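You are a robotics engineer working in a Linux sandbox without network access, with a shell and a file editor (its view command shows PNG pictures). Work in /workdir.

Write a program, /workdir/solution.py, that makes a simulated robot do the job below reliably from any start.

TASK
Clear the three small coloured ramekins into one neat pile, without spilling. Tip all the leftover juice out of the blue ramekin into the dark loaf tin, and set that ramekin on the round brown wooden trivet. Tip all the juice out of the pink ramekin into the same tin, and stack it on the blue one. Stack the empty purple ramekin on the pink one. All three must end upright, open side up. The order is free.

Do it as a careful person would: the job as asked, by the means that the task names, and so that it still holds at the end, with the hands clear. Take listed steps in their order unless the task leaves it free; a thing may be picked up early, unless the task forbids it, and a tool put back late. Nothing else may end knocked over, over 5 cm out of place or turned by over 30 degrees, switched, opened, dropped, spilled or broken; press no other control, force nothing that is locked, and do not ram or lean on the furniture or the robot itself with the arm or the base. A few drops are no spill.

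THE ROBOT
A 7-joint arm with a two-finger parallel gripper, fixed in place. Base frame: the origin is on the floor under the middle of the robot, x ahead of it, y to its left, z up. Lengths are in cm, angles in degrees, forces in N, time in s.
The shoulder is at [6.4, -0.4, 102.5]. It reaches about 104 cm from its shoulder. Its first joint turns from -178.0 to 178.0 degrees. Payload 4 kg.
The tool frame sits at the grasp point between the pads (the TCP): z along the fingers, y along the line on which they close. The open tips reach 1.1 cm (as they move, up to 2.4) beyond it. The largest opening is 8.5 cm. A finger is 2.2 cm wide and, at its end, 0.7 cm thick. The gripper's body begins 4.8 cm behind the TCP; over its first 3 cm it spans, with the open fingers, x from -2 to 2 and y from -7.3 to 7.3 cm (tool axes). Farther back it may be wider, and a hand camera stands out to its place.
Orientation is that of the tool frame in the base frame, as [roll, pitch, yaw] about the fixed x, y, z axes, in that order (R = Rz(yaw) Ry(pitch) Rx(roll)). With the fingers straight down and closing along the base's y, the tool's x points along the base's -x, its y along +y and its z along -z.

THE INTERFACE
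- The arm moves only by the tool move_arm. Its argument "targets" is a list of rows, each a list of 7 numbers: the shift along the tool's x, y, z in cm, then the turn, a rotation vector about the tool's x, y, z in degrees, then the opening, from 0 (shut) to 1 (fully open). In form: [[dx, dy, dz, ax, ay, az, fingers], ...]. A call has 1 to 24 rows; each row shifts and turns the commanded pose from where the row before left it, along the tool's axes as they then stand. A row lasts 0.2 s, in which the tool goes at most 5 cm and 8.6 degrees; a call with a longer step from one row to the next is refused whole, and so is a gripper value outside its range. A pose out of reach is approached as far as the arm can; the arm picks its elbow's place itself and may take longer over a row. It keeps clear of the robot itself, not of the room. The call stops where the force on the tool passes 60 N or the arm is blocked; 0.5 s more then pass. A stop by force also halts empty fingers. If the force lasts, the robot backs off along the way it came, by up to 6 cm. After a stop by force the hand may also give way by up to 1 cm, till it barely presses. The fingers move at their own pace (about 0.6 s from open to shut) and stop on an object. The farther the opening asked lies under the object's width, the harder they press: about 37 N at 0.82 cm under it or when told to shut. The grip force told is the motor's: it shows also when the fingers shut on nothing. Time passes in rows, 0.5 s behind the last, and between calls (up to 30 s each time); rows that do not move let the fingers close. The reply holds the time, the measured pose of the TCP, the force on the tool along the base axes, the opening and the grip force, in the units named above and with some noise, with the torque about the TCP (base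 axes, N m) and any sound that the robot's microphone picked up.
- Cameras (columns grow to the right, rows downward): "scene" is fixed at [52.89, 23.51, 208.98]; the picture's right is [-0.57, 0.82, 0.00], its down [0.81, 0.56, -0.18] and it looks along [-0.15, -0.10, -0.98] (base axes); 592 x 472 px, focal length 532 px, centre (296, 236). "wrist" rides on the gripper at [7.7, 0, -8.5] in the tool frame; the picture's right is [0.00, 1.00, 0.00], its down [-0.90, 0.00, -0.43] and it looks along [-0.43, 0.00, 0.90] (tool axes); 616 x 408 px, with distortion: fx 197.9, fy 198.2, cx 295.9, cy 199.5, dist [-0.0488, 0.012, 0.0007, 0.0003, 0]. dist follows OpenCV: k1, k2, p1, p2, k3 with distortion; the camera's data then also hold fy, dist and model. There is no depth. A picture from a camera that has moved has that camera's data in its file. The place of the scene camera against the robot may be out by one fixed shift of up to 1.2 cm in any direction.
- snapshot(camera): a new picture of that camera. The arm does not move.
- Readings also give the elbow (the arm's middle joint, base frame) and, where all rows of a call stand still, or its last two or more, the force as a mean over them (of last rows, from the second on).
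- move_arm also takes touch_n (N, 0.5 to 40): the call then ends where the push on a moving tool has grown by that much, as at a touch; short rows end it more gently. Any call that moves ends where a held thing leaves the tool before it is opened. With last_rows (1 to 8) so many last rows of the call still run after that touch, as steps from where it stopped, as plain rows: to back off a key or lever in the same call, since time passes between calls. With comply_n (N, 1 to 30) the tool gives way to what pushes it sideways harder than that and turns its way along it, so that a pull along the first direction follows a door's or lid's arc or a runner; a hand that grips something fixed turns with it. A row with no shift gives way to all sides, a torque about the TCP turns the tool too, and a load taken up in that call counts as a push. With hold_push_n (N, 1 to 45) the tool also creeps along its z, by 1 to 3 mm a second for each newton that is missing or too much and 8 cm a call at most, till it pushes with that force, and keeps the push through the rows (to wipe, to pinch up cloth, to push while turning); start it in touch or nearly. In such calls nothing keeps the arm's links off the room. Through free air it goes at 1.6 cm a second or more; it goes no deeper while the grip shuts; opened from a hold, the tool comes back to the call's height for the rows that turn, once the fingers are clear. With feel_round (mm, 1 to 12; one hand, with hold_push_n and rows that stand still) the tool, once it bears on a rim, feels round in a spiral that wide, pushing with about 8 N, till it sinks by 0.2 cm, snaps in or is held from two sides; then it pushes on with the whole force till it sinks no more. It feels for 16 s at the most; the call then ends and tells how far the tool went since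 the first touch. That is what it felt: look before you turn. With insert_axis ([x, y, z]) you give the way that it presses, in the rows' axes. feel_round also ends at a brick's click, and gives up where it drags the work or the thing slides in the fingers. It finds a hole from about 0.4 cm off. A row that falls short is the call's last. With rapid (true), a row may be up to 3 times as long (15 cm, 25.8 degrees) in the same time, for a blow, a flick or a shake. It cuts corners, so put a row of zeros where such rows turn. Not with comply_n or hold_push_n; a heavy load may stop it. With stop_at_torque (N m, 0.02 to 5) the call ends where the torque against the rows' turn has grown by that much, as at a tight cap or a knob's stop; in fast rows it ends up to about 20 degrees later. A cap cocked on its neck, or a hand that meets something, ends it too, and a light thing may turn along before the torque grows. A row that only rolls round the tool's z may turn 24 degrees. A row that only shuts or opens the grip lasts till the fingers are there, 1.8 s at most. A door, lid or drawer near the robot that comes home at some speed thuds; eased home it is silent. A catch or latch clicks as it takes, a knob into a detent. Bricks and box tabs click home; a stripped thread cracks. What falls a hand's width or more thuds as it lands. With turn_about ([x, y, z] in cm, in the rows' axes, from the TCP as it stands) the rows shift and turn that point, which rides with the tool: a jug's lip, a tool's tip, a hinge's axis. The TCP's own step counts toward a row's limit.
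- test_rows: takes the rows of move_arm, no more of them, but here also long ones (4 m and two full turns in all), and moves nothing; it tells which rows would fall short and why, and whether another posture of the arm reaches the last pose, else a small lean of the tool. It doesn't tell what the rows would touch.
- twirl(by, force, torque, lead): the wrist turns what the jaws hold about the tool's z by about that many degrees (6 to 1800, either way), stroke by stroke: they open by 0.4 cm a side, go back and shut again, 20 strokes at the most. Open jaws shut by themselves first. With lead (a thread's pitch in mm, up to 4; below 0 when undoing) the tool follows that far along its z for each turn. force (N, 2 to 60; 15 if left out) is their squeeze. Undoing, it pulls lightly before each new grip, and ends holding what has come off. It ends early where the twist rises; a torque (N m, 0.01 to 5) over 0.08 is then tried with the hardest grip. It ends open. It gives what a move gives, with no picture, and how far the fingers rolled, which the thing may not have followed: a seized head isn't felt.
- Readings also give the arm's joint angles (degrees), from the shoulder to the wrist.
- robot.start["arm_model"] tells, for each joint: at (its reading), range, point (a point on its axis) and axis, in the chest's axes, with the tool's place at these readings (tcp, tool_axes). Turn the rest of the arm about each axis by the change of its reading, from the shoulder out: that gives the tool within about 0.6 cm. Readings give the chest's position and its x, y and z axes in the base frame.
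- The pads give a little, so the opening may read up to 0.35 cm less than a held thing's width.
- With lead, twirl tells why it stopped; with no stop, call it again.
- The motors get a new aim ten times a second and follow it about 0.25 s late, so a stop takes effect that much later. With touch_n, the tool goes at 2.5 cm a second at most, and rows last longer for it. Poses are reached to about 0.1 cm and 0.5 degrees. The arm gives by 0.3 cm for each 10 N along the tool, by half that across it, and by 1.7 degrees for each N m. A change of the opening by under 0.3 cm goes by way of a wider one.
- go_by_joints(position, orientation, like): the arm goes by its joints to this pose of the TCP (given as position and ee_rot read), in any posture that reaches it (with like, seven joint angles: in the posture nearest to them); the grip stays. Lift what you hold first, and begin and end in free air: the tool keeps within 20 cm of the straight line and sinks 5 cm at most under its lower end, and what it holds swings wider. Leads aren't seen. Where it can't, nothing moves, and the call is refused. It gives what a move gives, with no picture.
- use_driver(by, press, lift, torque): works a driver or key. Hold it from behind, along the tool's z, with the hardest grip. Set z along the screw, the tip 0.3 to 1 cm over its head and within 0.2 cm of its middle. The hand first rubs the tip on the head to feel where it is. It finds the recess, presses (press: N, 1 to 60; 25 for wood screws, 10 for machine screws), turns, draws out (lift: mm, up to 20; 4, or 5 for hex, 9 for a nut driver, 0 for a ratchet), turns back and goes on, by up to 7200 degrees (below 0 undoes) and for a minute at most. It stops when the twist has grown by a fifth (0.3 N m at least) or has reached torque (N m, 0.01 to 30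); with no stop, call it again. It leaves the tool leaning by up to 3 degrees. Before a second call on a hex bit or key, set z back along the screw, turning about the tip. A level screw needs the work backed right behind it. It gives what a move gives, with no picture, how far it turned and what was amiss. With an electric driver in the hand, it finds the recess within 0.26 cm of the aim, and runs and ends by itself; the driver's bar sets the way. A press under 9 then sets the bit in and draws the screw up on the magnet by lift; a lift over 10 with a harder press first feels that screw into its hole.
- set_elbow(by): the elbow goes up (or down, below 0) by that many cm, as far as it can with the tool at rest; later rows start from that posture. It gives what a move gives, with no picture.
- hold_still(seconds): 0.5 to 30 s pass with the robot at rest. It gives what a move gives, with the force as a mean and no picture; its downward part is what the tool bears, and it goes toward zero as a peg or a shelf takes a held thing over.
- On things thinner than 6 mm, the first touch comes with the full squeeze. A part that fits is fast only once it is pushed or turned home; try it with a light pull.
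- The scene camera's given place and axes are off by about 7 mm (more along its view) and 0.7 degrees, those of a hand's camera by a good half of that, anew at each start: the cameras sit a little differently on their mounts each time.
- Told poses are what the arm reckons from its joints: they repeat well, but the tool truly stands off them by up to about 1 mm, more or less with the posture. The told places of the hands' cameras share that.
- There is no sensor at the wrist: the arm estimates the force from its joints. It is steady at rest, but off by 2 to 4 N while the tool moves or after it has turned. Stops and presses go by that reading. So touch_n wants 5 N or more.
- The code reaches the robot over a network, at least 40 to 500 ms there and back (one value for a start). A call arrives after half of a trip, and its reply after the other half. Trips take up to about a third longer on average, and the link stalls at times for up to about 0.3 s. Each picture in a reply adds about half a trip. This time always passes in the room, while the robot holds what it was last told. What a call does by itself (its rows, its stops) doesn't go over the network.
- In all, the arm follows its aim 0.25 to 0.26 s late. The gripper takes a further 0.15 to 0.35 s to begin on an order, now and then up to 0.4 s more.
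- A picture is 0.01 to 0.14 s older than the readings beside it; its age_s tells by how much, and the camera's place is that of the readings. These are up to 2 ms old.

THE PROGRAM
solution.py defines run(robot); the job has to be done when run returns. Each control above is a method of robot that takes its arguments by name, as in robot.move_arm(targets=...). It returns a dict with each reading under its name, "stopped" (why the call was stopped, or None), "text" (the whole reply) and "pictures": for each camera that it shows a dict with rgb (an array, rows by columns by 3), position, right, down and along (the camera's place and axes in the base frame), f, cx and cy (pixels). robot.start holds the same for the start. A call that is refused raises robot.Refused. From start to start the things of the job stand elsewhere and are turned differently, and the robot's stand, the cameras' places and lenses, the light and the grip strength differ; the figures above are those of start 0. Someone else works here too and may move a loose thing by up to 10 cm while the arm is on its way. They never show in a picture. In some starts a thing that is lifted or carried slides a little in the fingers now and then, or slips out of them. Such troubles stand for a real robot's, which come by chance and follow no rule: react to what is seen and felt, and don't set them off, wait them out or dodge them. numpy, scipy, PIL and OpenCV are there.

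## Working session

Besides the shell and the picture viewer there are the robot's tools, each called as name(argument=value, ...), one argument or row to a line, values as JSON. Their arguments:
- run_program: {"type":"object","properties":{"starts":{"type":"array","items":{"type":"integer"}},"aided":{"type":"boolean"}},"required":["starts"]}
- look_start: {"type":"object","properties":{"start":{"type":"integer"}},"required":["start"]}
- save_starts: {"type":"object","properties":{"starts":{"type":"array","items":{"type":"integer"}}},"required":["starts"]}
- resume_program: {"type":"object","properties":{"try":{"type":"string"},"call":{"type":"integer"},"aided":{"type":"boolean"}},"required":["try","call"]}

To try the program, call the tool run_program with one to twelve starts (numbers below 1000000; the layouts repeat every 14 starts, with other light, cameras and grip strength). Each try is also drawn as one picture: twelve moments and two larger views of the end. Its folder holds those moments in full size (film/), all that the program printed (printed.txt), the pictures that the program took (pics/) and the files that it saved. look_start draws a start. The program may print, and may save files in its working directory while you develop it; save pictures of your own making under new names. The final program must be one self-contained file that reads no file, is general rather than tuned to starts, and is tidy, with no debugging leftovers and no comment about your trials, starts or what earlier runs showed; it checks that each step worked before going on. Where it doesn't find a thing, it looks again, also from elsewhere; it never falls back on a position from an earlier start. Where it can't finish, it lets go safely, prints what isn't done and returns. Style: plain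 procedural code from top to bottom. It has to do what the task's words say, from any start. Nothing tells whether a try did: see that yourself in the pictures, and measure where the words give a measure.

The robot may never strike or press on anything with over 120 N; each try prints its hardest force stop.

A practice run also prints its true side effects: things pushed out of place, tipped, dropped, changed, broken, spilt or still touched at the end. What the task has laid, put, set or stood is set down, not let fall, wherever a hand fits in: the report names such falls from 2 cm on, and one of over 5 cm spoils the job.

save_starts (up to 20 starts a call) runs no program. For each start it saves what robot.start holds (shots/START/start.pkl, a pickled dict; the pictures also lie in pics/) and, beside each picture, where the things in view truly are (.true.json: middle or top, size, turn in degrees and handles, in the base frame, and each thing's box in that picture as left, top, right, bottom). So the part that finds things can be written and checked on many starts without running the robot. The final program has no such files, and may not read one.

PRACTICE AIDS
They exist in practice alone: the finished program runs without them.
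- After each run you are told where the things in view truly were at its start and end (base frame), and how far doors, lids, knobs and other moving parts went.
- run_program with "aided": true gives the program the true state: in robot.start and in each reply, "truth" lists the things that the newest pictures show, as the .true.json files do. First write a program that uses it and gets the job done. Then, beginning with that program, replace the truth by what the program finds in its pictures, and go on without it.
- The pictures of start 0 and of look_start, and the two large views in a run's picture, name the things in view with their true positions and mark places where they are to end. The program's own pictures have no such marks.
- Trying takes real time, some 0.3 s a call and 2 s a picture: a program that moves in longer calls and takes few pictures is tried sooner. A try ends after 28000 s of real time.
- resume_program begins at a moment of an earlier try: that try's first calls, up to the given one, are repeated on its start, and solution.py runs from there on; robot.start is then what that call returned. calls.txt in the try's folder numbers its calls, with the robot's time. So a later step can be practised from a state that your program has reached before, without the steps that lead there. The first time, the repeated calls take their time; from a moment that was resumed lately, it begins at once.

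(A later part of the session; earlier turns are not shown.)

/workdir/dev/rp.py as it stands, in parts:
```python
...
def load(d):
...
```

View /workdir/runs/026_start504/film.png

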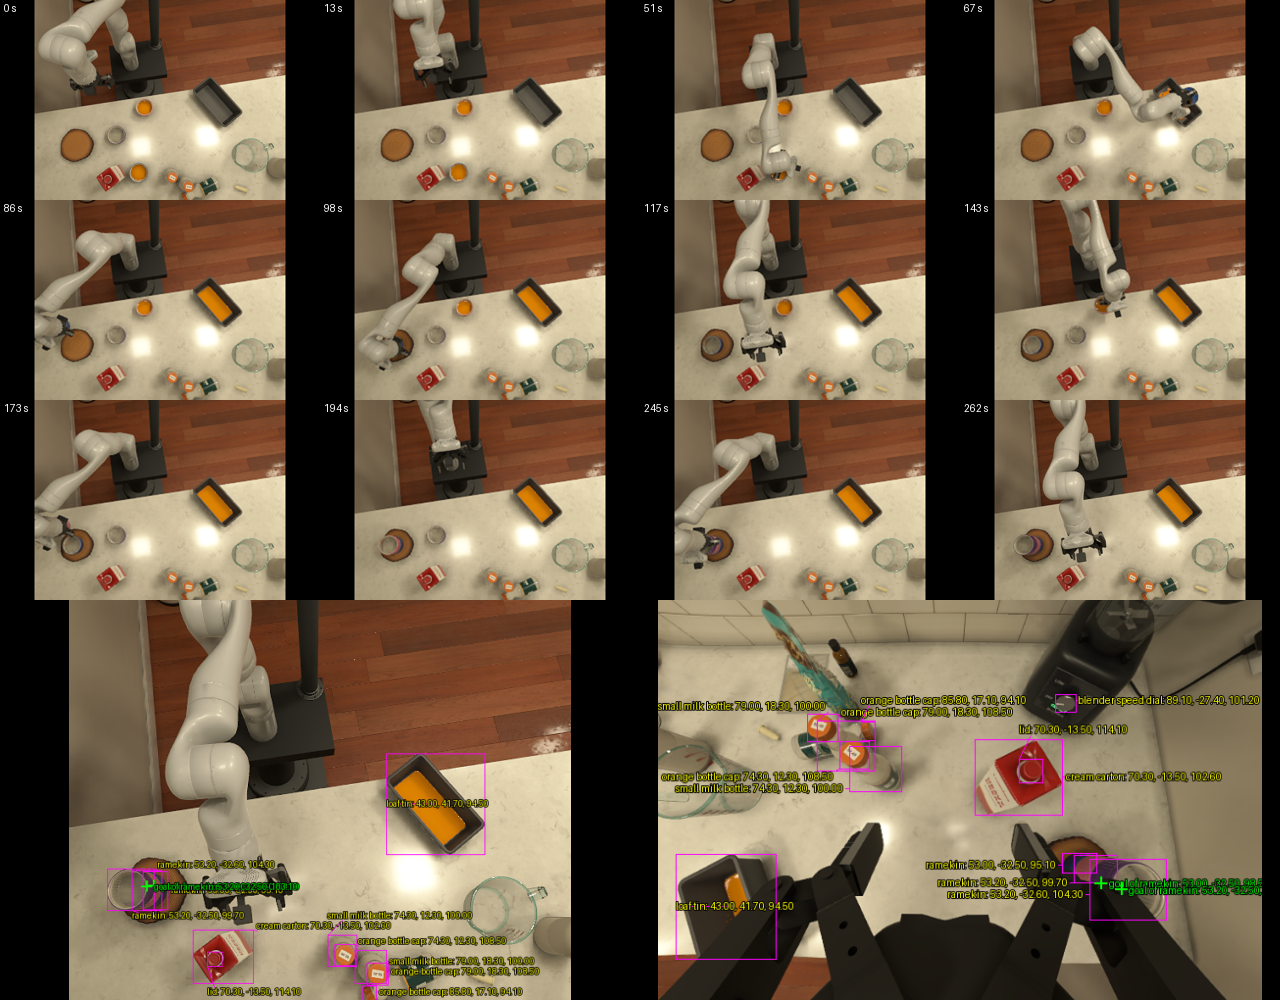

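run_program(
  starts=[516,517,601,603,605,607,608,609,610,611,612,613],
  aided=false,
)

```text
start 516: the program ran to its end; ended at 234 s after 127 calls; force stops 0; side effects: none; picture: runs/027_start516/film.png
truly, at the start (base frame, cm): ramekin middle [61.0, 4.1, 93.3], turned 160.0 degrees; loaf tin middle [55.9, 28.0, 94.5], turned -101.0 degrees; wood slice trivet top [58.0, -32.0, 92.8], turned -90.0 degrees; ramekin middle [48.5, -15.5, 93.3], turned 109.0 degrees; ramekin middle [60.8, -12.1, 93.3], turned -75.0 degrees; wood slice trivet middle [58.0, -32.0, 91.9], turned -90.0 degrees; lid middle [75.3, -13.5, 114.1], turned -152.0 degrees
truly, at the end (base frame, cm): ramekin middle [58.2, -32.4, 95.1], turned 165.0 degrees; loaf tin middle [55.9, 28.0, 94.5], turned -101.0 degrees; ramekin middle [58.2, -32.5, 99.7], turned 135.0 degrees; ramekin middle [58.2, -32.5, 104.3], turned -73.0 degrees; lid middle [75.3, -13.5, 114.1], turned -152.0 degrees; orange bottle cap middle [79.3, 12.3, 108.5], turned 178.0 degrees; cream carton middle [75.3, -13.5, 102.6], turned -152.0 degrees; orange bottle cap middle [84.0, 18.3, 108.5], turned -128.0 degrees; small milk bottle middle [79.3, 12.3, 100.0], turned 178.0 degrees; small milk bottle middle [84.0, 18.3, 100.0], turned -128.0 degrees; wood slice trivet middle [58.0, -32.0, 91.9], turned -90.0 degrees
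truly, parts that move: blender speed dial turns from 0 (shut) to 170 (open) degrees: 0 at the start, 0 to 0 on the way, 0 at the end
Done: the juice is in the tin and the three ramekins are piled on the trivet.

start 517: the program ran to its end; ended at 273 s after 148 calls; force stops 0; side effects: none; picture: runs/027_start517/film.png
truly, at the start (base frame, cm): ramekin middle [75.8, 1.3, 93.3], turned 32.0 degrees; loaf tin middle [54.6, 18.7, 94.5], turned -90.0 degrees; wood slice trivet top [58.0, -32.0, 92.8], turned -90.0 degrees; ramekin middle [53.6, -0.9, 93.3], turned 92.0 degrees; ramekin middle [45.8, -13.2, 93.3], turned 58.0 degrees; lid middle [75.3, -13.5, 114.1], turned -152.0 degrees
truly, at the end (base frame, cm): ramekin middle [58.3, -32.2, 95.1], turned -75.0 degrees; loaf tin middle [54.6, 18.7, 94.5], turned -90.0 degrees; ramekin middle [58.3, -32.1, 99.7], turned 35.0 degrees; ramekin middle [58.2, -32.0, 104.3], turned 96.0 degrees; lid middle [75.3, -13.5, 114.1], turned -152.0 degrees; orange bottle cap middle [79.3, 12.3, 108.5], turned 178.0 degrees; cream carton middle [75.3, -13.5, 102.6], turned -152.0 degrees; orange bottle cap middle [84.0, 18.3, 108.5], turned -128.0 degrees; small milk bottle middle [79.3, 12.3, 100.0], turned 178.0 degrees; small milk bottle middle [84.0, 18.3, 100.0], turned -128.0 degrees
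truly, parts that move: blender speed dial turns from 0 (shut) to 170 (open) degrees: 0 at the start, 0 to 0 on the way, 0 at the end
Setback: the wall of the purple ramekin is not between the fingers.
Done: the juice is in the tin and the three ramekins are piled on the trivet.

start 601: the program ran to its end; ended at 295 s after 143 calls; force stops 0; side effects: none; picture: runs/027_start601/film.png
truly, at the start (base frame, cm): ramekin middle [75.8, 1.3, 93.3], turned 32.0 degrees; loaf tin middle [54.6, 18.7, 94.5], turned -90.0 degrees; wood slice trivet top [58.0, -32.0, 92.8], turned -90.0 degrees; ramekin middle [53.6, -0.9, 93.3], turned 92.0 degrees; ramekin middle [45.8, -13.2, 93.3], turned 58.0 degrees
truly, at the end (base frame, cm): ramekin middle [58.1, -32.2, 95.1], turned -59.0 degrees; loaf tin middle [54.6, 18.7, 94.5], turned -90.0 degrees; ramekin middle [58.1, -32.3, 99.7], turned 31.0 degrees; ramekin middle [58.1, -32.2, 104.3], turned 86.0 degrees; lid middle [75.3, -13.5, 114.1], turned -152.0 degrees; orange bottle cap middle [79.3, 12.3, 108.5], turned 178.0 degrees; cream carton middle [75.3, -13.5, 102.6], turned -152.0 degrees; orange bottle cap middle [84.0, 18.3, 108.5], turned -128.0 degrees; small milk bottle middle [79.3, 12.3, 100.0], turned 178.0 degrees; small milk bottle middle [84.0, 18.3, 100.0], turned -128.0 degrees; wood slice trivet middle [58.0, -32.0, 91.9], turned -90.0 degrees
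truly, parts that move: blender speed dial turns from 0 (shut) to 170 (open) degrees: 0 at the start, 0 to 0 on the way, 0 at the end; top right drawer unit drawer slides from 0 (shut) to 475 (open) mm: 0 at the start, 0 to 0 on the way, 0 at the end; second right drawer unit drawer slides from 0 (shut) to 475 (open) mm: 0 at the start, 0 to 0 on the way, 0 at the end
Setback: the purple ramekin is no longer where it was.
Done: the juice is in the tin and the three ramekins are piled on the trivet.

start 603: the program ran to its end; ended at 257 s after 146 calls; force stops 0; side effects: none; picture: runs/027_start603/film.png
truly, at the start (base frame, cm): ramekin middle [71.0, 0.5, 93.3], turned -169.0 degrees; loaf tin middle [64.0, 20.0, 94.5], turned 16.0 degrees; wood slice trivet top [63.0, -32.0, 92.8], turned -90.0 degrees; ramekin middle [52.2, 3.7, 93.3], turned -88.0 degrees; ramekin middle [57.7, -15.3, 93.3], turned 107.0 degrees; orange bottle cap middle [84.3, 12.3, 108.5], turned 178.0 degrees
truly, at the end (base frame, cm): ramekin middle [62.9, -32.4, 95.1], turned 152.0 degrees; loaf tin middle [64.0, 20.0, 94.5], turned 16.0 degrees; ramekin middle [62.8, -32.5, 99.7], turned -164.0 degrees; ramekin middle [62.9, -32.4, 104.3], turned 101.0 degrees; lid middle [80.3, -13.5, 114.1], turned -152.0 degrees; cream carton middle [80.3, -13.5, 102.6], turned -152.0 degrees; orange bottle cap middle [84.3, 12.3, 108.5], turned 178.0 degrees; orange bottle cap middle [89.0, 18.3, 108.5], turned -128.0 degrees; small milk bottle middle [84.3, 12.3, 100.0], turned 178.0 degrees; small milk bottle middle [89.0, 18.3, 100.0], turned -128.0 degrees; wood slice trivet middle [63.0, -32.0, 91.9], turned -90.0 degrees
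truly, parts that move: blender speed dial turns from 0 (shut) to 170 (open) degrees: 0 at the start, 0 to 0 on the way, 0 at the end
Setback: the wall of the purple ramekin is not between the fingers.
Done: the juice is in the tin and the three ramekins are piled on the trivet.

start 605: the program ran to its end; ended at 268 s after 149 calls; force stops 0; side effects: none; picture: runs/027_start605/film.png
truly, at the start (base frame, cm): ramekin middle [66.2, -2.6, 93.3], turned -167.0 degrees; loaf tin middle [43.2, 28.9, 94.5], turned -35.0 degrees; wood slice trivet top [53.0, -37.0, 92.8], turned -90.0 degrees; ramekin middle [42.1, -6.2, 93.3], turned 111.0 degrees; ramekin middle [44.9, -20.0, 93.3], turned -85.0 degrees
truly, at the end (base frame, cm): ramekin middle [52.9, -37.2, 95.1], turned 97.0 degrees; loaf tin middle [43.2, 28.9, 94.5], turned -35.0 degrees; wood slice trivet top [53.0, -37.0, 92.8], turned -90.0 degrees; ramekin middle [53.1, -37.3, 99.7], turned 101.0 degrees; ramekin middle [53.2, -37.4, 104.3], turned -75.0 degrees; lid middle [70.3, -18.5, 114.1], turned -152.0 degrees; orange bottle cap middle [74.3, 7.3, 108.5], turned 178.0 degrees; orange bottle cap middle [79.0, 13.3, 108.5], turned -128.0 degrees; cream carton middle [70.3, -18.5, 102.6], turned -152.0 degrees; small milk bottle middle [74.3, 7.3, 100.0], turned 178.0 degrees; small milk bottle middle [79.0, 13.3, 100.0], turned -128.0 degrees; orange bottle cap middle [85.8, 12.1, 94.1], turned -165.0 degrees
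truly, parts that move: blender speed dial turns from 0 (shut) to 170 (open) degrees: 0 at the start, 0 to 0 on the way, 0 at the end
Setback: the purple ramekin is no longer where it was.
Done: the juice is in the tin and the three ramekins are piled on the trivet.

start 607: the program ran to its end; ended at 264 s after 125 calls; force stops 0; side effects: none; picture: runs/027_start607/film.png
truly, at the start (base frame, cm): ramekin middle [60.4, 7.6, 93.3], turned 60.0 degrees; loaf tin middle [52.5, 30.7, 94.5], turned 39.0 degrees; wood slice trivet top [53.0, -27.0, 92.8], turned -90.0 degrees; ramekin middle [47.1, 3.3, 93.3], turned -107.0 degrees; ramekin middle [55.8, -10.0, 93.3], turned -115.0 degrees; lid middle [70.3, -8.5, 114.1], turned -152.0 degrees; wood slice trivet middle [53.0, -27.0, 91.9], turned -90.0 degrees; cream carton middle [70.3, -8.5, 102.6], turned -152.0 degrees
truly, at the end (base frame, cm): ramekin middle [52.9, -27.3, 95.1], turned 22.0 degrees; loaf tin middle [52.5, 30.7, 94.5], turned 39.0 degrees; ramekin middle [52.8, -27.5, 99.7], turned -143.0 degrees; ramekin middle [52.7, -27.6, 104.3], turned -164.0 degrees; lid middle [70.3, -8.5, 114.1], turned -152.0 degrees; cream carton middle [70.3, -8.5, 102.6], turned -152.0 degrees; orange bottle cap middle [74.3, 17.3, 108.5], turned 178.0 degrees; orange bottle cap middle [79.0, 23.4, 108.5], turned -128.0 degrees; small milk bottle middle [74.3, 17.3, 100.0], turned 178.0 degrees; blender speed dial middle [89.1, -22.4, 101.2], turned to 0.0 degrees (shut 0.0, open 170.0); small milk bottle middle [79.0, 23.4, 100.0], turned -128.0 degrees; wood slice trivet middle [53.0, -27.0, 91.9], turned -90.0 degrees
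truly, parts that move: blender speed dial turns from 0 (shut) to 170 (open) degrees: 0 at the start, 0 to 0 on the way, 0 at the end
Done: the juice is in the tin and the three ramekins are piled on the trivet.

start 608: the program ran to its end; ended at 218 s after 127 calls; force stops 0; side effects: none; picture: runs/027_start608/film.png
truly, at the start (base frame, cm): ramekin middle [68.2, -1.5, 93.3], turned 177.0 degrees; loaf tin middle [52.7, 17.5, 94.5], turned -13.0 degrees; wood slice trivet top [63.0, -32.0, 92.8], turned -90.0 degrees; ramekin middle [51.7, 0.4, 93.3], turned -151.0 degrees; ramekin middle [68.4, -15.5, 93.3], turned 63.0 degrees
truly, at the end (base frame, cm): ramekin middle [63.2, -32.5, 95.1], turned 128.0 degrees; loaf tin middle [52.7, 17.5, 94.5], turned -13.0 degrees; ramekin middle [63.3, -32.5, 99.7], turned -161.0 degrees; ramekin middle [63.4, -32.6, 104.3], turned 19.0 degrees; lid middle [80.3, -13.5, 114.1], turned -152.0 degrees; cream carton middle [80.3, -13.5, 102.6], turned -152.0 degrees; orange bottle cap middle [84.3, 12.3, 108.5], turned 178.0 degrees; orange bottle cap middle [89.0, 18.3, 108.5], turned -128.0 degrees; small milk bottle middle [84.3, 12.3, 100.0], turned 178.0 degrees; small milk bottle middle [89.0, 18.3, 100.0], turned -128.0 degrees; wood slice trivet middle [63.0, -32.0, 91.9], turned -90.0 degrees
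truly, parts that move: blender speed dial turns from 0 (shut) to 170 (open) degrees: 0 at the start, 0 to 0 on the way, 0 at the end
Done: the juice is in the tin and the three ramekins are piled on the trivet.

start 609: the program ran to its end; ended at 264 s after 126 calls; force stops 0; side effects: none; picture: runs/027_start609/film.png
truly, at the start (base frame, cm): ramekin middle [70.4, -4.9, 93.3], turned 166.0 degrees; loaf tin middle [44.9, 21.7, 94.5], turned 161.0 degrees; wood slice trivet top [53.0, -37.0, 92.8], turned -90.0 degrees; ramekin middle [43.5, -14.6, 93.3], turned 9.0 degrees; ramekin middle [38.2, -33.9, 93.3], turned -105.0 degrees
truly, at the end (base frame, cm): ramekin middle [53.0, -37.4, 95.1], turned 61.0 degrees; loaf tin middle [44.9, 21.7, 94.5], turned 161.0 degrees; wood slice trivet top [53.0, -37.0, 92.8], turned -90.0 degrees; ramekin middle [52.9, -37.4, 99.7], turned 13.0 degrees; ramekin middle [52.9, -37.4, 104.3], turned -58.0 degrees; lid middle [70.3, -18.5, 114.1], turned -152.0 degrees; orange bottle cap middle [74.3, 7.3, 108.5], turned 178.0 degrees; orange bottle cap middle [79.0, 13.3, 108.5], turned -128.0 degrees; cream carton middle [70.3, -18.5, 102.6], turned -152.0 degrees; small milk bottle middle [74.3, 7.3, 100.0], turned 178.0 degrees; small milk bottle middle [79.0, 13.3, 100.0], turned -128.0 degrees; orange bottle cap middle [85.8, 12.1, 94.1], turned -165.0 degrees
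truly, parts that move: blender speed dial turns from 0 (shut) to 170 (open) degrees: 0 at the start, 0 to 0 on the way, 0 at the end
Done: the juice is in the tin and the three ramekins are piled on the trivet.

start 610: the program ran to its end; ended at 262 s after 126 calls; force stops 0; side effects: none; picture: runs/027_start610/film.png
truly, at the start (base frame, cm): ramekin middle [54.1, 9.4, 93.3], turned -23.0 degrees; loaf tin middle [50.1, 27.1, 94.5], turned -167.0 degrees; wood slice trivet top [53.0, -27.0, 92.8], turned -90.0 degrees; ramekin middle [42.9, -5.5, 93.3], turned -165.0 degrees; ramekin middle [58.5, -5.2, 93.3], turned 82.0 degrees; lid middle [70.3, -8.5, 114.1], turned -152.0 degrees; orange bottle cap middle [74.3, 17.3, 108.5], turned 178.0 degrees; cream carton middle [70.3, -8.5, 102.6], turned -152.0 degrees
truly, at the end (base frame, cm): ramekin middle [53.0, -27.5, 95.1], turned -50.0 degrees; loaf tin middle [50.1, 27.1, 94.5], turned -167.0 degrees; ramekin middle [53.0, -27.4, 99.7], turned 175.0 degrees; ramekin middle [53.0, -27.3, 104.3], turned 49.0 degrees; lid middle [70.3, -8.5, 114.1], turned -152.0 degrees; cream carton middle [70.3, -8.5, 102.6], turned -152.0 degrees; orange bottle cap middle [74.3, 17.3, 108.5], turned 178.0 degrees; orange bottle cap middle [79.0, 23.3, 108.5], turned -128.0 degrees; small milk bottle middle [74.3, 17.3, 100.0], turned 178.0 degrees; blender speed dial middle [89.1, -22.4, 101.2], turned to 0.0 degrees (shut 0.0, open 170.0); small milk bottle middle [79.0, 23.3, 100.0], turned -128.0 degrees; wood slice trivet middle [53.0, -27.0, 91.9], turned -90.0 degrees
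truly, parts that move: blender speed dial turns from 0 (shut) to 170 (open) degrees: 0 at the start, 0 to 0 on the way, 0 at the end
Done: the juice is in the tin and the three ramekins are piled on the trivet.

start 611: the program ran to its end; ended at 264 s after 126 calls; force stops 0; side effects: none; picture: runs/027_start611/film.png
truly, at the start (base frame, cm): ramekin middle [73.2, 0.2, 93.3], turned 93.0 degrees; loaf tin middle [43.8, 25.0, 94.5], turned -153.0 degrees; wood slice trivet top [53.0, -32.0, 92.8], turned -90.0 degrees; ramekin middle [47.4, 6.3, 93.3], turned 90.0 degrees; ramekin middle [40.7, -17.1, 93.3], turned -92.0 degrees; lid middle [70.3, -13.5, 114.1], turned -152.0 degrees; orange bottle cap middle [74.3, 12.3, 108.5], turned 178.0 degrees; cream carton middle [70.3, -13.5, 102.6], turned -152.0 degrees; small milk bottle middle [74.3, 12.3, 100.0], turned 178.0 degrees
truly, at the end (base frame, cm): ramekin middle [52.9, -32.6, 95.1], turned -23.0 degrees; loaf tin middle [43.8, 25.0, 94.5], turned -153.0 degrees; ramekin middle [53.0, -32.8, 99.7], turned 56.0 degrees; ramekin middle [53.1, -32.9, 104.3], turned -79.0 degrees; lid middle [70.3, -13.5, 114.1], turned -152.0 degrees; orange bottle cap middle [74.3, 12.3, 108.5], turned 178.0 degrees; cream carton middle [70.3, -13.5, 102.6], turned -152.0 degrees; orange bottle cap middle [79.0, 18.3, 108.5], turned -128.0 degrees; small milk bottle middle [74.3, 12.3, 100.0], turned 178.0 degrees; small milk bottle middle [79.0, 18.3, 100.0], turned -128.0 degrees; blender speed dial middle [89.1, -27.4, 101.2], turned to 0.0 degrees (shut 0.0, open 170.0); orange bottle cap middle [85.8, 17.1, 94.1], turned -165.0 degrees
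truly, parts that move: blender speed dial turns from 0 (shut) to 170 (open) degrees: 0 at the start, 0 to 0 on the way, 0 at the end
Done: the juice is in the tin and the three ramekins are piled on the trivet.

start 612: the program ran to its end; ended at 242 s after 130 calls; force stops 0; side effects: none; picture: runs/027_start612/film.png
truly, at the start (base frame, cm): ramekin middle [59.4, 4.7, 93.3], turned 31.0 degrees; loaf tin middle [47.9, 31.5, 94.5], turned 3.0 degrees; wood slice trivet top [58.0, -32.0, 92.8], turned -90.0 degrees; ramekin middle [43.1, 2.0, 93.3], turned 46.0 degrees; ramekin middle [57.4, -10.8, 93.3], turned 131.0 degrees; lid middle [75.3, -13.5, 114.1], turned -152.0 degrees
truly, at the end (base frame, cm): ramekin middle [58.2, -32.5, 95.1], turned 4.0 degrees; loaf tin middle [47.9, 31.5, 94.5], turned 3.0 degrees; ramekin middle [58.1, -32.5, 99.7], turned 58.0 degrees; ramekin middle [58.1, -32.6, 104.3], turned 143.0 degrees; lid middle [75.3, -13.5, 114.1], turned -152.0 degrees; orange bottle cap middle [79.3, 12.3, 108.5], turned 178.0 degrees; cream carton middle [75.3, -13.5, 102.6], turned -152.0 degrees; orange bottle cap middle [84.0, 18.3, 108.5], turned -128.0 degrees; small milk bottle middle [79.3, 12.3, 100.0], turned 178.0 degrees; small milk bottle middle [84.0, 18.3, 100.0], turned -128.0 degrees; wood slice trivet middle [58.0, -32.0, 91.9], turned -90.0 degrees
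truly, parts that move: blender speed dial turns from 0 (shut) to 170 (open) degrees: 0 at the start, 0 to 0 on the way, 0 at the end
Done: the juice is in the tin and the three ramekins are piled on the trivet.

start 613: the program ran to its end; ended at 238 s after 125 calls; force stops 0; side effects: none; picture: runs/027_start613/film.png
truly, at the start (base frame, cm): ramekin middle [70.6, 7.1, 93.3], turned -11.0 degrees; loaf tin middle [48.4, 30.6, 94.5], turned 171.0 degrees; wood slice trivet top [53.0, -27.0, 92.8], turned -90.0 degrees; ramekin middle [58.4, -11.0, 93.3], turned -166.0 degrees; ramekin middle [44.3, -5.9, 93.3], turned -18.0 degrees; lid middle [70.3, -8.5, 114.1], turned -152.0 degrees; wood slice trivet middle [53.0, -27.0, 91.9], turned -90.0 degrees; cream carton middle [70.3, -8.5, 102.6], turned -152.0 degrees
truly, at the end (base frame, cm): ramekin middle [53.0, -27.5, 95.1], turned -125.0 degrees; loaf tin middle [48.4, 30.6, 94.5], turned 171.0 degrees; ramekin middle [53.1, -27.7, 99.7], turned -176.0 degrees; ramekin middle [53.0, -27.7, 104.3], turned -38.0 degrees; lid middle [70.3, -8.5, 114.1], turned -152.0 degrees; cream carton middle [70.3, -8.5, 102.6], turned -152.0 degrees; orange bottle cap middle [74.3, 17.3, 108.5], turned 178.0 degrees; orange bottle cap middle [79.0, 23.3, 108.5], turned -128.0 degrees; small milk bottle middle [74.3, 17.3, 100.0], turned 178.0 degrees; small milk bottle middle [79.0, 23.3, 100.0], turned -128.0 degrees; blender speed dial middle [89.1, -22.4, 101.2], turned to 0.0 degrees (shut 0.0, open 170.0); wood slice trivet middle [53.0, -27.0, 91.9], turned -90.0 degrees
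truly, parts that move: blender speed dial turns from 0 (shut) to 170 (open) degrees: 0 at the start, 0 to 0 on the way, 0 at the end
Done: the juice is in the tin and the three ramekins are piled on the trivet.
```

```bash
cd /workdir && grep -n "not between the fingers\|no longer where it was" -B22 -A8 solution.py | sed -n 1,140p; for s in 517 603 601 605; do echo "== $s"; ls runs/027_start$s/pics | grep png | tr '\n' ' '; echo; done
```

```text
736-        raise Setback("the tin is not to be seen")
737-    job.misses = 0
738-    return colour
739-
740-
741-def check_hold(job):
742-    """A ramekin that has slid far in the fingers must be put down and gripped anew."""
743-    place, rot = inverse(job.hold)
744-    meant_place, meant_rot = pinch(job.side, job.lean)
745-    if place[2] > meant_place[2] + 1.2 or angle_between(rot, meant_rot) > 20:
746-        raise Setback(f"the {job.colour} ramekin has slid in the fingers")
747-
748-
749-def pick_up(job, colour):
750-    """Pinch a ramekin's wall and lift it, no higher than it takes to pass over the others."""
751-    cup = job.cups.pop(colour)
752-    job.piled = min(job.piled, ORDER.index(colour))
753-    map_room(job)
754-    job.side, job.lean, yaw = choose_pinch(job, colour, cup)
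755-    travel(job, gripping(job, cup, yaw, 6.5))
756-    seen = refind_cup(look(job), colour, cup)
757-    if seen is None or apart(seen[0], cup[0]) > 1.5:
758:        raise Setback(f"the {colour} ramekin is no longer where it was")
759-    cup = seen
760-    move(job, gripping(job, cup, yaw, 4.6))
761-    job.astride = True
762-    move(job, gripping(job, cup, yaw), step=0.5, touch_n=10)
763-    seen, share = fit_cup([look(job)], colour, cup, ASTRIDE)
764-    if share < 0.55 or apart(seen[0], cup[0]) > 0.6:
765:        raise Setback(f"the wall of the {colour} ramekin is not between the fingers")
766-    set_fingers(job, 0.0)
767-    if not 0.35 < job.reply["opening"] < 1.3:
768-        raise Setback(f"the fingers did not close on the wall of the {colour} ramekin")
769-    job.colour = colour
770-    job.hold = compose(inverse(tool_pose(job)), compose(cup, upright((0, 0, 0), yaw)))
771-    move(job, shifted(tool_pose(job), max(LOW_CARRY - cup[0][2], 3) * UP), step=1.5)
772-    look(job)
773-    check_hold(job)
== 517
000_scene.png 000_wrist.png 004_wrist.png 006_wrist.png 008_wrist.png 011_wrist.png 013_wrist.png 015_wrist.png 019_wrist.png 023_wrist.png 026_wrist.png 031_wrist.png 037_wrist.png 041_wrist.png 044_wrist.png 047_wrist.png 051_wrist.png 055_wrist.png 057_wrist.png 059_wrist.png 062_wrist.png 064_wrist.png 066_wrist.png 069_wrist.png 072_wrist.png 076_wrist.png 081_wrist.png 087_wrist.png 090_wrist.png 093_wrist.png 096_wrist.png 099_wrist.png 103_wrist.png 105_wrist.png 107_wrist.png 109_wrist.png 112_wrist.png 114_wrist.png 117_wrist.png 120_wrist.png 126_wrist.png 128_wrist.png 130_wrist.png 132_wrist.png 134_wrist.png 136_wrist.png 139_wrist.png 142_wrist.png 145_wrist.png 149_wrist.png 151_wrist.png 154_wrist.png 157_wrist.png 162_wrist.png 164_wrist.png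 166_wrist.png 168_wrist.png 170_wrist.png 172_wrist.png 
== 603
000_scene.png 000_wrist.png 004_wrist.png 006_wrist.png 008_wrist.png 011_wrist.png 013_wrist.png 015_wrist.png 018_wrist.png 021_wrist.png 025_wrist.png 030_wrist.png 035_wrist.png 039_wrist.png 042_wrist.png 045_wrist.png 049_wrist.png 053_wrist.png 055_wrist.png 057_wrist.png 060_wrist.png 062_wrist.png 064_wrist.png 067_wrist.png 070_wrist.png 074_wrist.png 078_wrist.png 084_wrist.png 087_wrist.png 090_wrist.png 093_wrist.png 096_wrist.png 101_wrist.png 104_wrist.png 106_wrist.png 108_wrist.png 110_wrist.png 112_wrist.png 115_wrist.png 118_wrist.png 124_wrist.png 126_wrist.png 128_wrist.png 130_wrist.png 132_wrist.png 134_wrist.png 137_wrist.png 140_wrist.png 143_wrist.png 147_wrist.png 149_wrist.png 152_wrist.png 155_wrist.png 159_wrist.png 161_wrist.png 163_wrist.png 165_wrist.png 167_wrist.png 169_wrist.png 
== 601
000_scene.png 000_wrist.png 004_wrist.png 006_wrist.png 009_wrist.png 011_wrist.png 014_wrist.png 016_wrist.png 019_wrist.png 022_wrist.png 026_wrist.png 032_wrist.png 038_wrist.png 043_wrist.png 045_wrist.png 049_wrist.png 053_wrist.png 057_wrist.png 059_wrist.png 061_wrist.png 064_wrist.png 066_wrist.png 068_wrist.png 071_wrist.png 074_wrist.png 078_wrist.png 084_wrist.png 089_wrist.png 093_wrist.png 095_wrist.png 098_wrist.png 102_wrist.png 105_wrist.png 108_wrist.png 110_wrist.png 112_wrist.png 114_wrist.png 116_wrist.png 119_wrist.png 122_wrist.png 124_wrist.png 126_wrist.png 129_wrist.png 131_wrist.png 133_wrist.png 136_wrist.png 139_wrist.png 142_wrist.png 147_wrist.png 149_wrist.png 152_wrist.png 156_wrist.png 160_wrist.png 162_wrist.png 164_wrist.png 167_wrist.png 169_wrist.png 171_wrist.png 
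== 605
000_scene.png 000_wrist.png 004_wrist.png 006_wrist.png 008_wrist.png 011_wrist.png 013_wrist.png 015_wrist.png 018_wrist.png 021_wrist.png 025_wrist.png 031_wrist.png 037_wrist.png 043_wrist.png 045_wrist.png 049_wrist.png 053_wrist.png 057_wrist.png 059_wrist.png 061_wrist.png 064_wrist.png 066_wrist.png 068_wrist.png 071_wrist.png 074_wrist.png 078_wrist.png 084_wrist.png 089_wrist.png 094_wrist.png 096_wrist.png 098_wrist.png 101_wrist.png 104_wrist.png 107_wrist.png 111_wrist.png 113_wrist.png 115_wrist.png 117_wrist.png 119_wrist.png 122_wrist.png 125_wrist.png 128_wrist.png 130_wrist.png 132_wrist.png 135_wrist.png 137_wrist.png 139_wrist.png 142_wrist.png 145_wrist.png 148_wrist.png 152_wrist.png 154_wrist.png 157_wrist.png 160_wrist.png 165_wrist.png 167_wrist.png 169_wrist.png 171_wrist.png 173_wrist.png 176_wrist.png 
```

```bash
cd /workdir && for s in 517 603; do echo "== $s"; sed -n '85,135p' runs/027_start$s/calls.txt | cut -c1-200; done
```

```text
== 517
85 173.7 s snapshot
86 175.0 s move_arm
87 175.1 s snapshot
88 176.7 s move_arm
89 177.0 s snapshot
90 179.9 s move_arm
91 180.0 s snapshot
92 181.3 s move_arm
93 181.4 s snapshot
94 182.9 s move_arm
95 183.0 s snapshot
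96 197.1 s move_arm
97 197.2 s snapshot
98 198.4 s move_arm
99 201.3 s move_arm
100 201.4 s snapshot
101 203.0 s move_arm
102 205.2 s move_arm
103 208.4 s move_arm
104 210.0 s move_arm
105 210.1 s snapshot
106 211.4 s move_arm
107 211.5 s snapshot
108 213.0 s move_arm
109 213.1 s snapshot
110 216.1 s move_arm
111 216.2 s snapshot
112 217.5 s move_arm
113 217.6 s snapshot
114 219.2 s move_arm
115 219.3 s snapshot
116 233.6 s move_arm
117 233.7 s snapshot
118 234.9 s move_arm
119 237.8 s move_arm
120 237.9 s snapshot
121 239.5 s move_arm
122 241.1 s move_arm
123 241.2 s snapshot
124 244.6 s move_arm
125 246.2 s move_arm
126 246.4 s snapshot
127 249.0 s move_arm
128 249.1 s snapshot
129 250.5 s move_arm
130 252.7 s move_arm
131 252.8 s snapshot
132 254.6 s move_arm
133 256.8 s move_arm
134 256.9 s snapshot
135 258.7 s move_arm
== 603
85 162.3 s move_arm
86 162.3 s snapshot
87 163.8 s move_arm
88 163.8 s snapshot
89 166.7 s move_arm
90 166.8 s snapshot
91 168.0 s move_arm
92 168.1 s snapshot
93 169.7 s move_arm
94 169.7 s snapshot
95 183.0 s move_arm
96 183.1 s snapshot
97 184.2 s move_arm
98 187.0 s move_arm
99 187.1 s snapshot
100 188.7 s move_arm
101 190.8 s move_arm
102 194.5 s move_arm
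103 196.0 s move_arm
104 196.0 s snapshot
105 197.3 s move_arm
106 197.4 s snapshot
107 198.8 s move_arm
108 198.9 s snapshot
109 201.7 s move_arm
110 201.8 s snapshot
111 203.1 s move_arm
112 203.1 s snapshot
113 204.6 s move_arm
114 204.6 s snapshot
115 219.2 s move_arm
116 219.3 s snapshot
117 220.4 s move_arm
118 223.3 s move_arm
119 223.3 s snapshot
120 224.9 s move_arm
121 226.4 s move_arm
122 226.5 s snapshot
123 229.1 s move_arm
124 231.4 s move_arm
125 231.5 s snapshot
126 234.1 s move_arm
127 234.1 s snapshot
128 235.4 s move_arm
129 237.6 s move_arm
130 237.7 s snapshot
131 239.4 s move_arm
132 241.6 s move_arm
133 241.7 s snapshot
134 246.0 s move_arm
135 247.5 s move_arm
```

View /workdir/runs/027_start517/film.png

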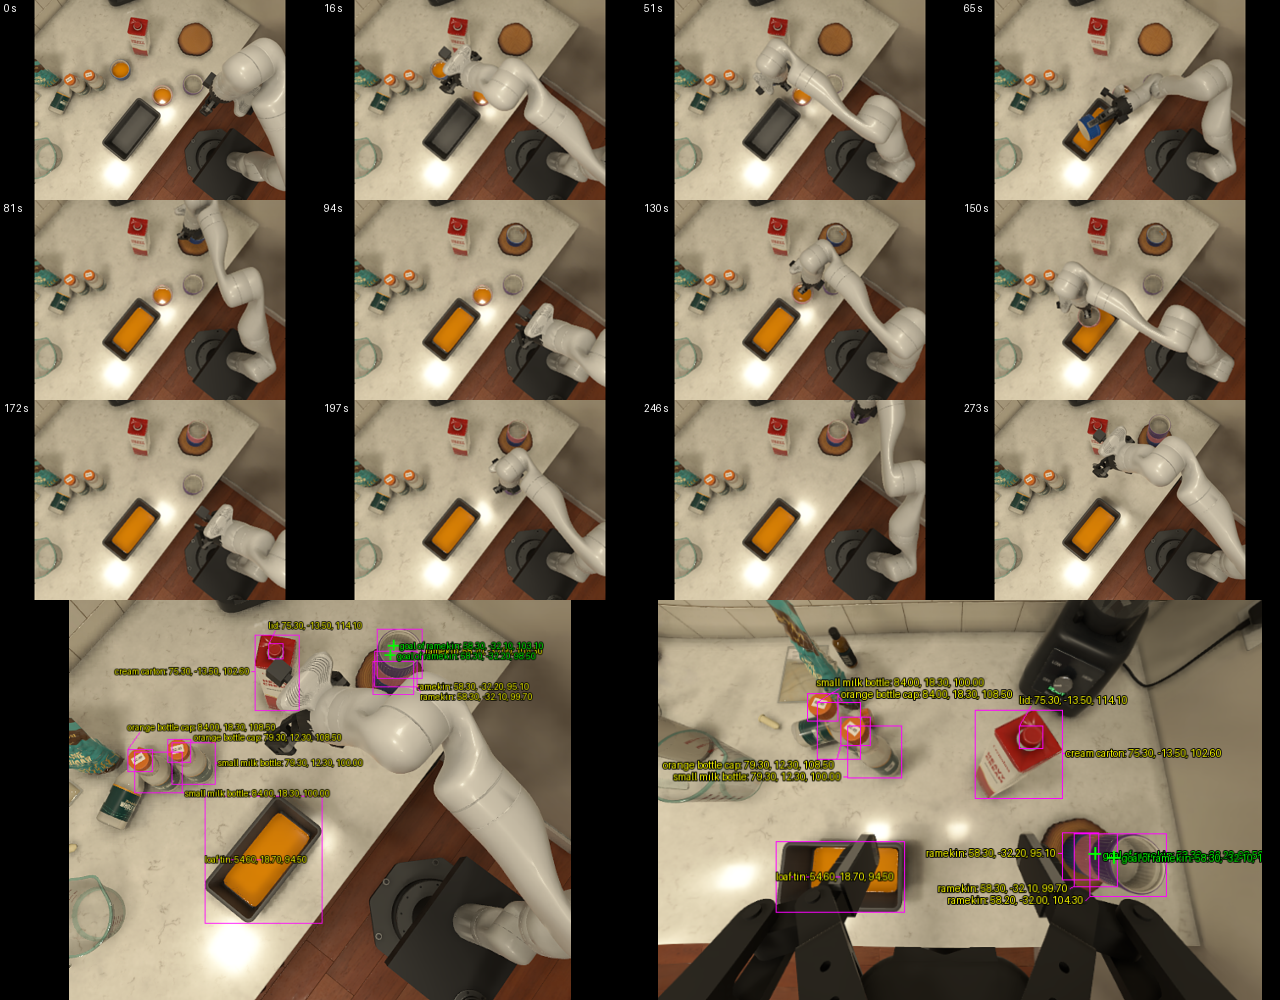

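View /workdir/runs/027_start603/film.png

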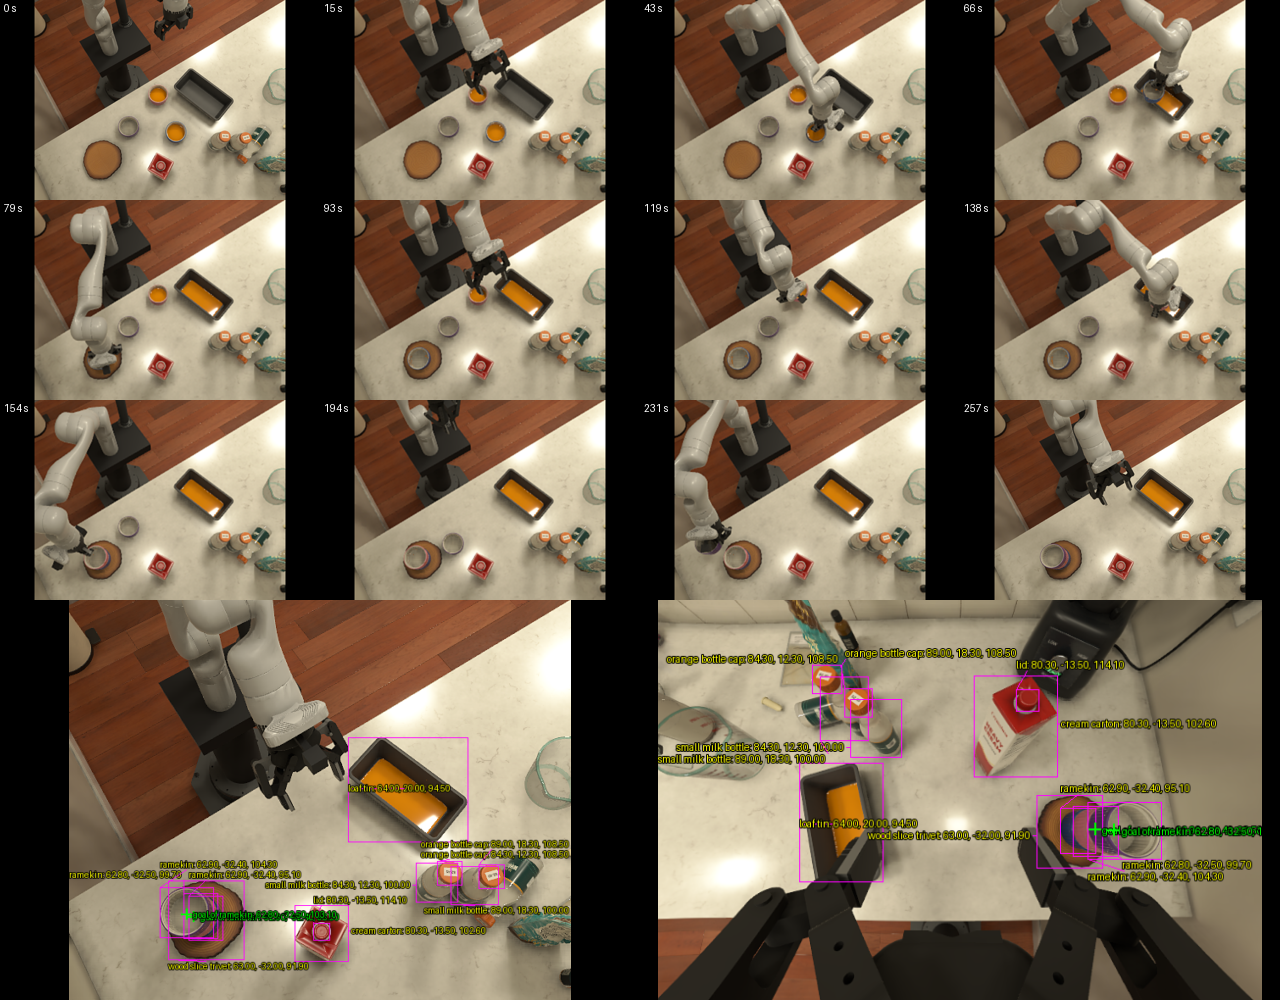

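```bash
cd /workdir && cat > /tmp/mont.py <<'E'
from PIL import Image, ImageDraw
rows={517:['103','117','120','126'],603:['101','115','118','124'],601:['105','119','122','136'],605:['111','122','125','128']}
W,H=462,306
im=Image.new('RGB',(W*4,H*4))
d=ImageDraw.Draw(im)
for r,(s,l) in enumerate(rows.items()):
    for c,n in enumerate(l):
        im.paste(Image.open(f'runs/027_start{s}/pics/{n}_wrist.png').resize((W,H)),(c*W,r*H))
        d.text((c*W+4,r*H+4),f'{s} {n}',fill=(255,255,0))
im.save('dev/setbacks_027.png')
E
python3 /tmp/mont.py; for s in 517 603 601 605; do echo == $s; python3 - <<E
import json,glob
for f in sorted(glob.glob('/workdir/runs/027_start$s/pics/1[0-4]*_wrist.json')):
    j=json.load(open(f)); print(f[-14:-11], [round(x,1) for x in j['position']], end=' | ')
print()
E
done
```

```text
== 517
103 [38.5, 2.9, 136.9] | 105 [33.3, 2.9, 137.0] | 107 [38.5, -3.1, 137.0] | 109 [63.5, 2.9, 137.4] | 112 [58.4, 2.8, 137.4] | 114 [63.5, -3.1, 137.4] | 117 [54.6, -11.7, 109.7] | 120 [54.7, -11.3, 103.1] | 126 [38.5, 3.0, 137.0] | 128 [33.2, 2.9, 137.1] | 130 [38.4, -3.1, 137.0] | 132 [63.6, 2.8, 137.3] | 134 [58.4, 3.0, 137.4] | 136 [63.4, -3.1, 137.4] | 139 [54.2, -18.2, 109.6] | 142 [54.2, -17.9, 103.1] | 145 [54.1, -17.9, 108.8] | 149 [61.0, -36.3, 117.3] | 
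== 603
101 [38.4, 3.1, 137.1] | 104 [33.4, 3.1, 137.0] | 106 [38.6, -2.8, 137.0] | 108 [63.4, 3.1, 137.6] | 110 [58.4, 3.1, 137.5] | 112 [63.5, -2.9, 137.4] | 115 [63.3, -11.9, 111.9] | 118 [63.3, -11.9, 105.5] | 124 [38.5, 3.1, 136.9] | 126 [33.4, 3.1, 137.0] | 128 [38.4, -3.0, 137.0] | 130 [63.5, 3.1, 137.4] | 132 [58.4, 3.2, 137.5] | 134 [63.5, -3.0, 137.4] | 137 [71.2, -15.1, 111.9] | 140 [71.2, -15.1, 105.4] | 143 [71.2, -15.1, 111.2] | 147 [60.0, -35.6, 119.4] | 149 [68.7, -30.7, 119.7] | 
== 601
102 [57.8, -41.2, 115.9] | 105 [38.3, 3.1, 137.0] | 108 [33.5, 3.1, 137.0] | 110 [38.5, -2.9, 137.0] | 112 [63.5, 3.0, 137.4] | 114 [58.3, 3.1, 137.5] | 116 [63.5, -3.0, 137.5] | 119 [54.8, -11.0, 109.7] | 122 [38.4, 3.1, 137.0] | 124 [33.5, 3.1, 137.0] | 126 [38.5, -2.9, 137.0] | 129 [63.5, 2.9, 137.4] | 131 [58.4, 3.0, 137.5] | 133 [63.6, -2.9, 137.4] | 136 [59.6, -19.1, 109.7] | 139 [59.3, -19.0, 103.1] | 142 [59.3, -19.0, 108.8] | 147 [61.9, -35.6, 117.3] | 149 [65.1, -26.6, 117.1] | 
== 605
101 [61.5, -35.1, 112.6] | 104 [61.5, -35.1, 109.4] | 107 [61.5, -35.1, 115.9] | 111 [38.4, 3.1, 137.0] | 113 [33.3, 2.9, 137.0] | 115 [38.4, -3.0, 136.9] | 117 [63.4, 3.1, 137.4] | 119 [58.2, 3.0, 137.4] | 122 [63.5, -3.1, 137.4] | 125 [53.3, -18.7, 109.4] | 128 [38.3, 3.1, 137.0] | 130 [33.2, 3.0, 137.0] | 132 [38.4, -3.0, 136.9] | 135 [63.4, 3.2, 137.3] | 137 [58.2, 2.9, 137.4] | 139 [63.4, -3.0, 137.4] | 142 [55.6, -11.2, 109.5] | 145 [55.8, -11.5, 102.9] | 148 [55.9, -11.5, 108.8] | 
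```

View /workdir/dev/setbacks_027.png

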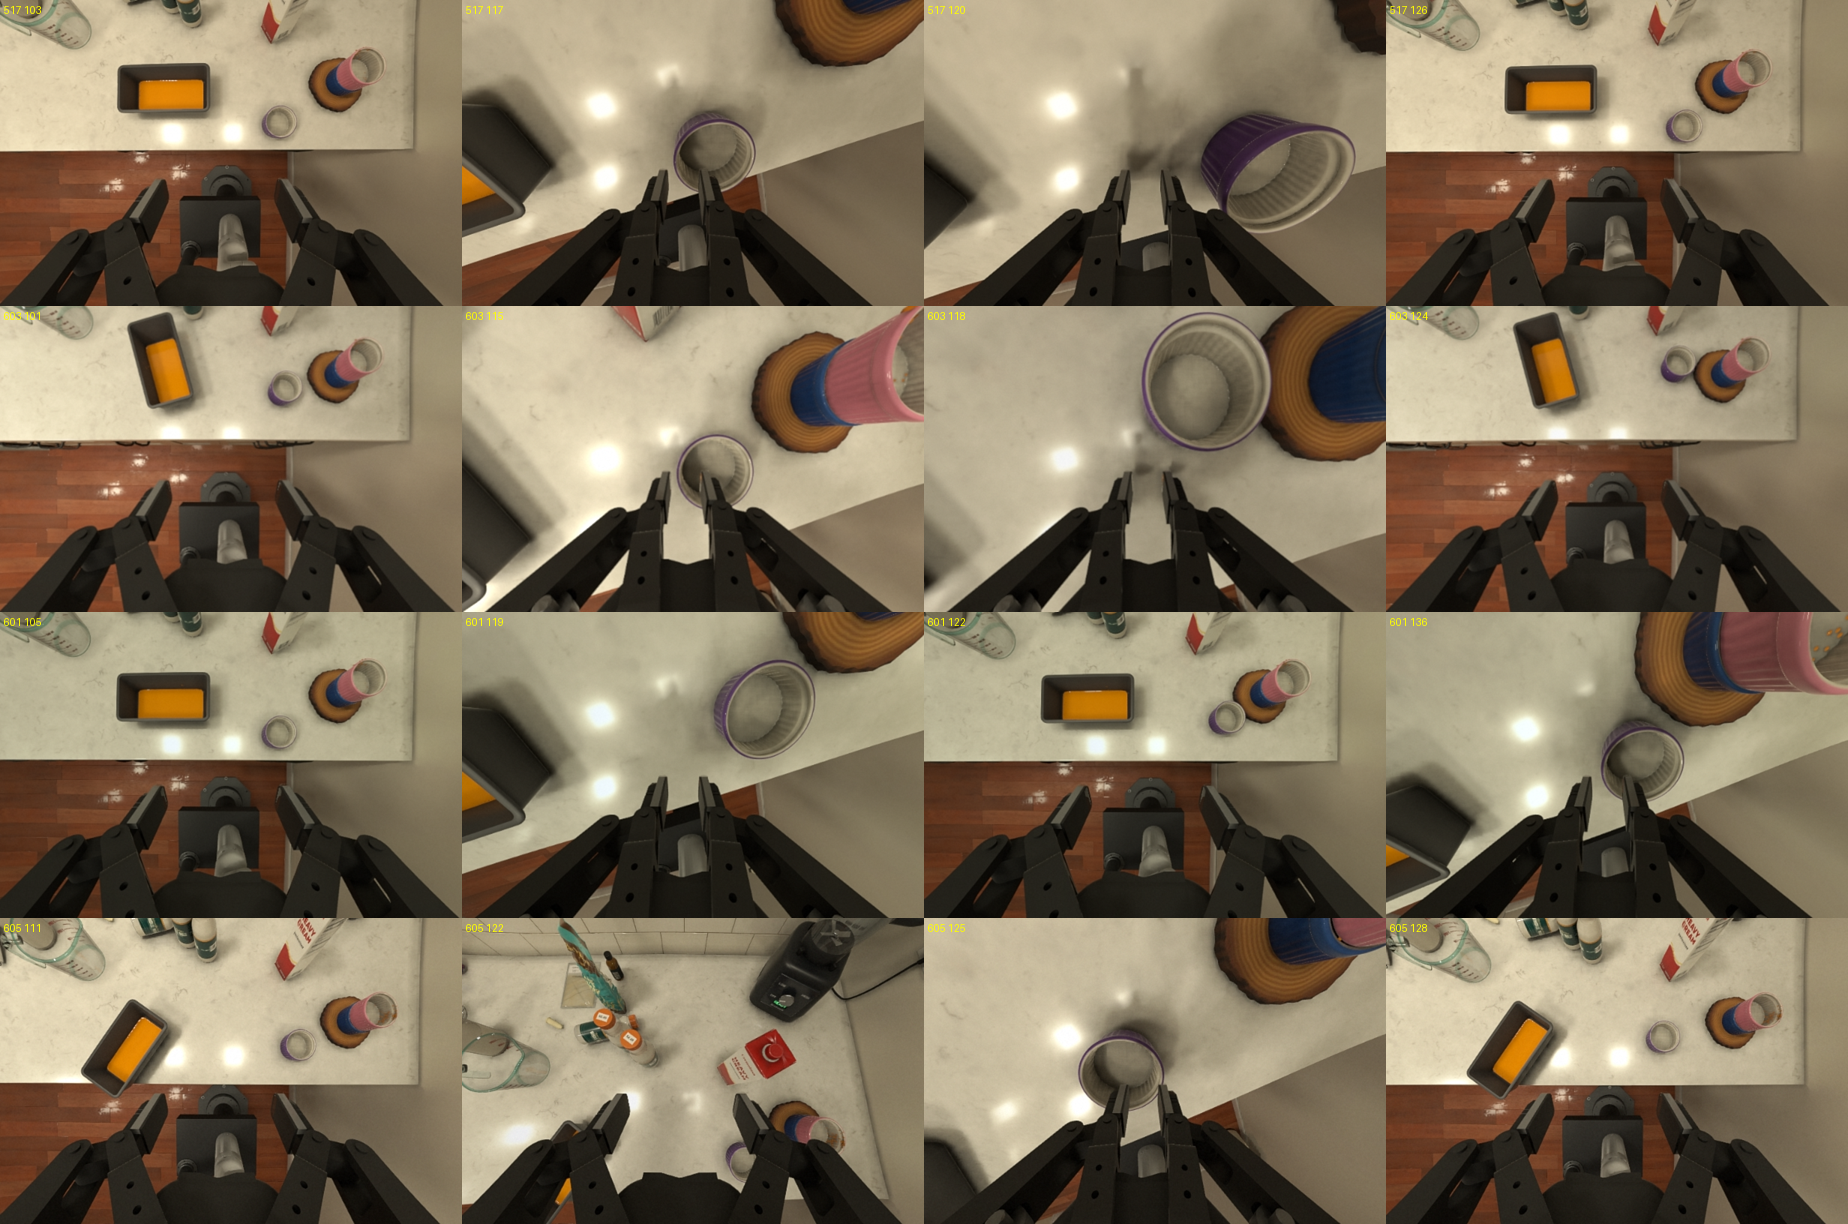

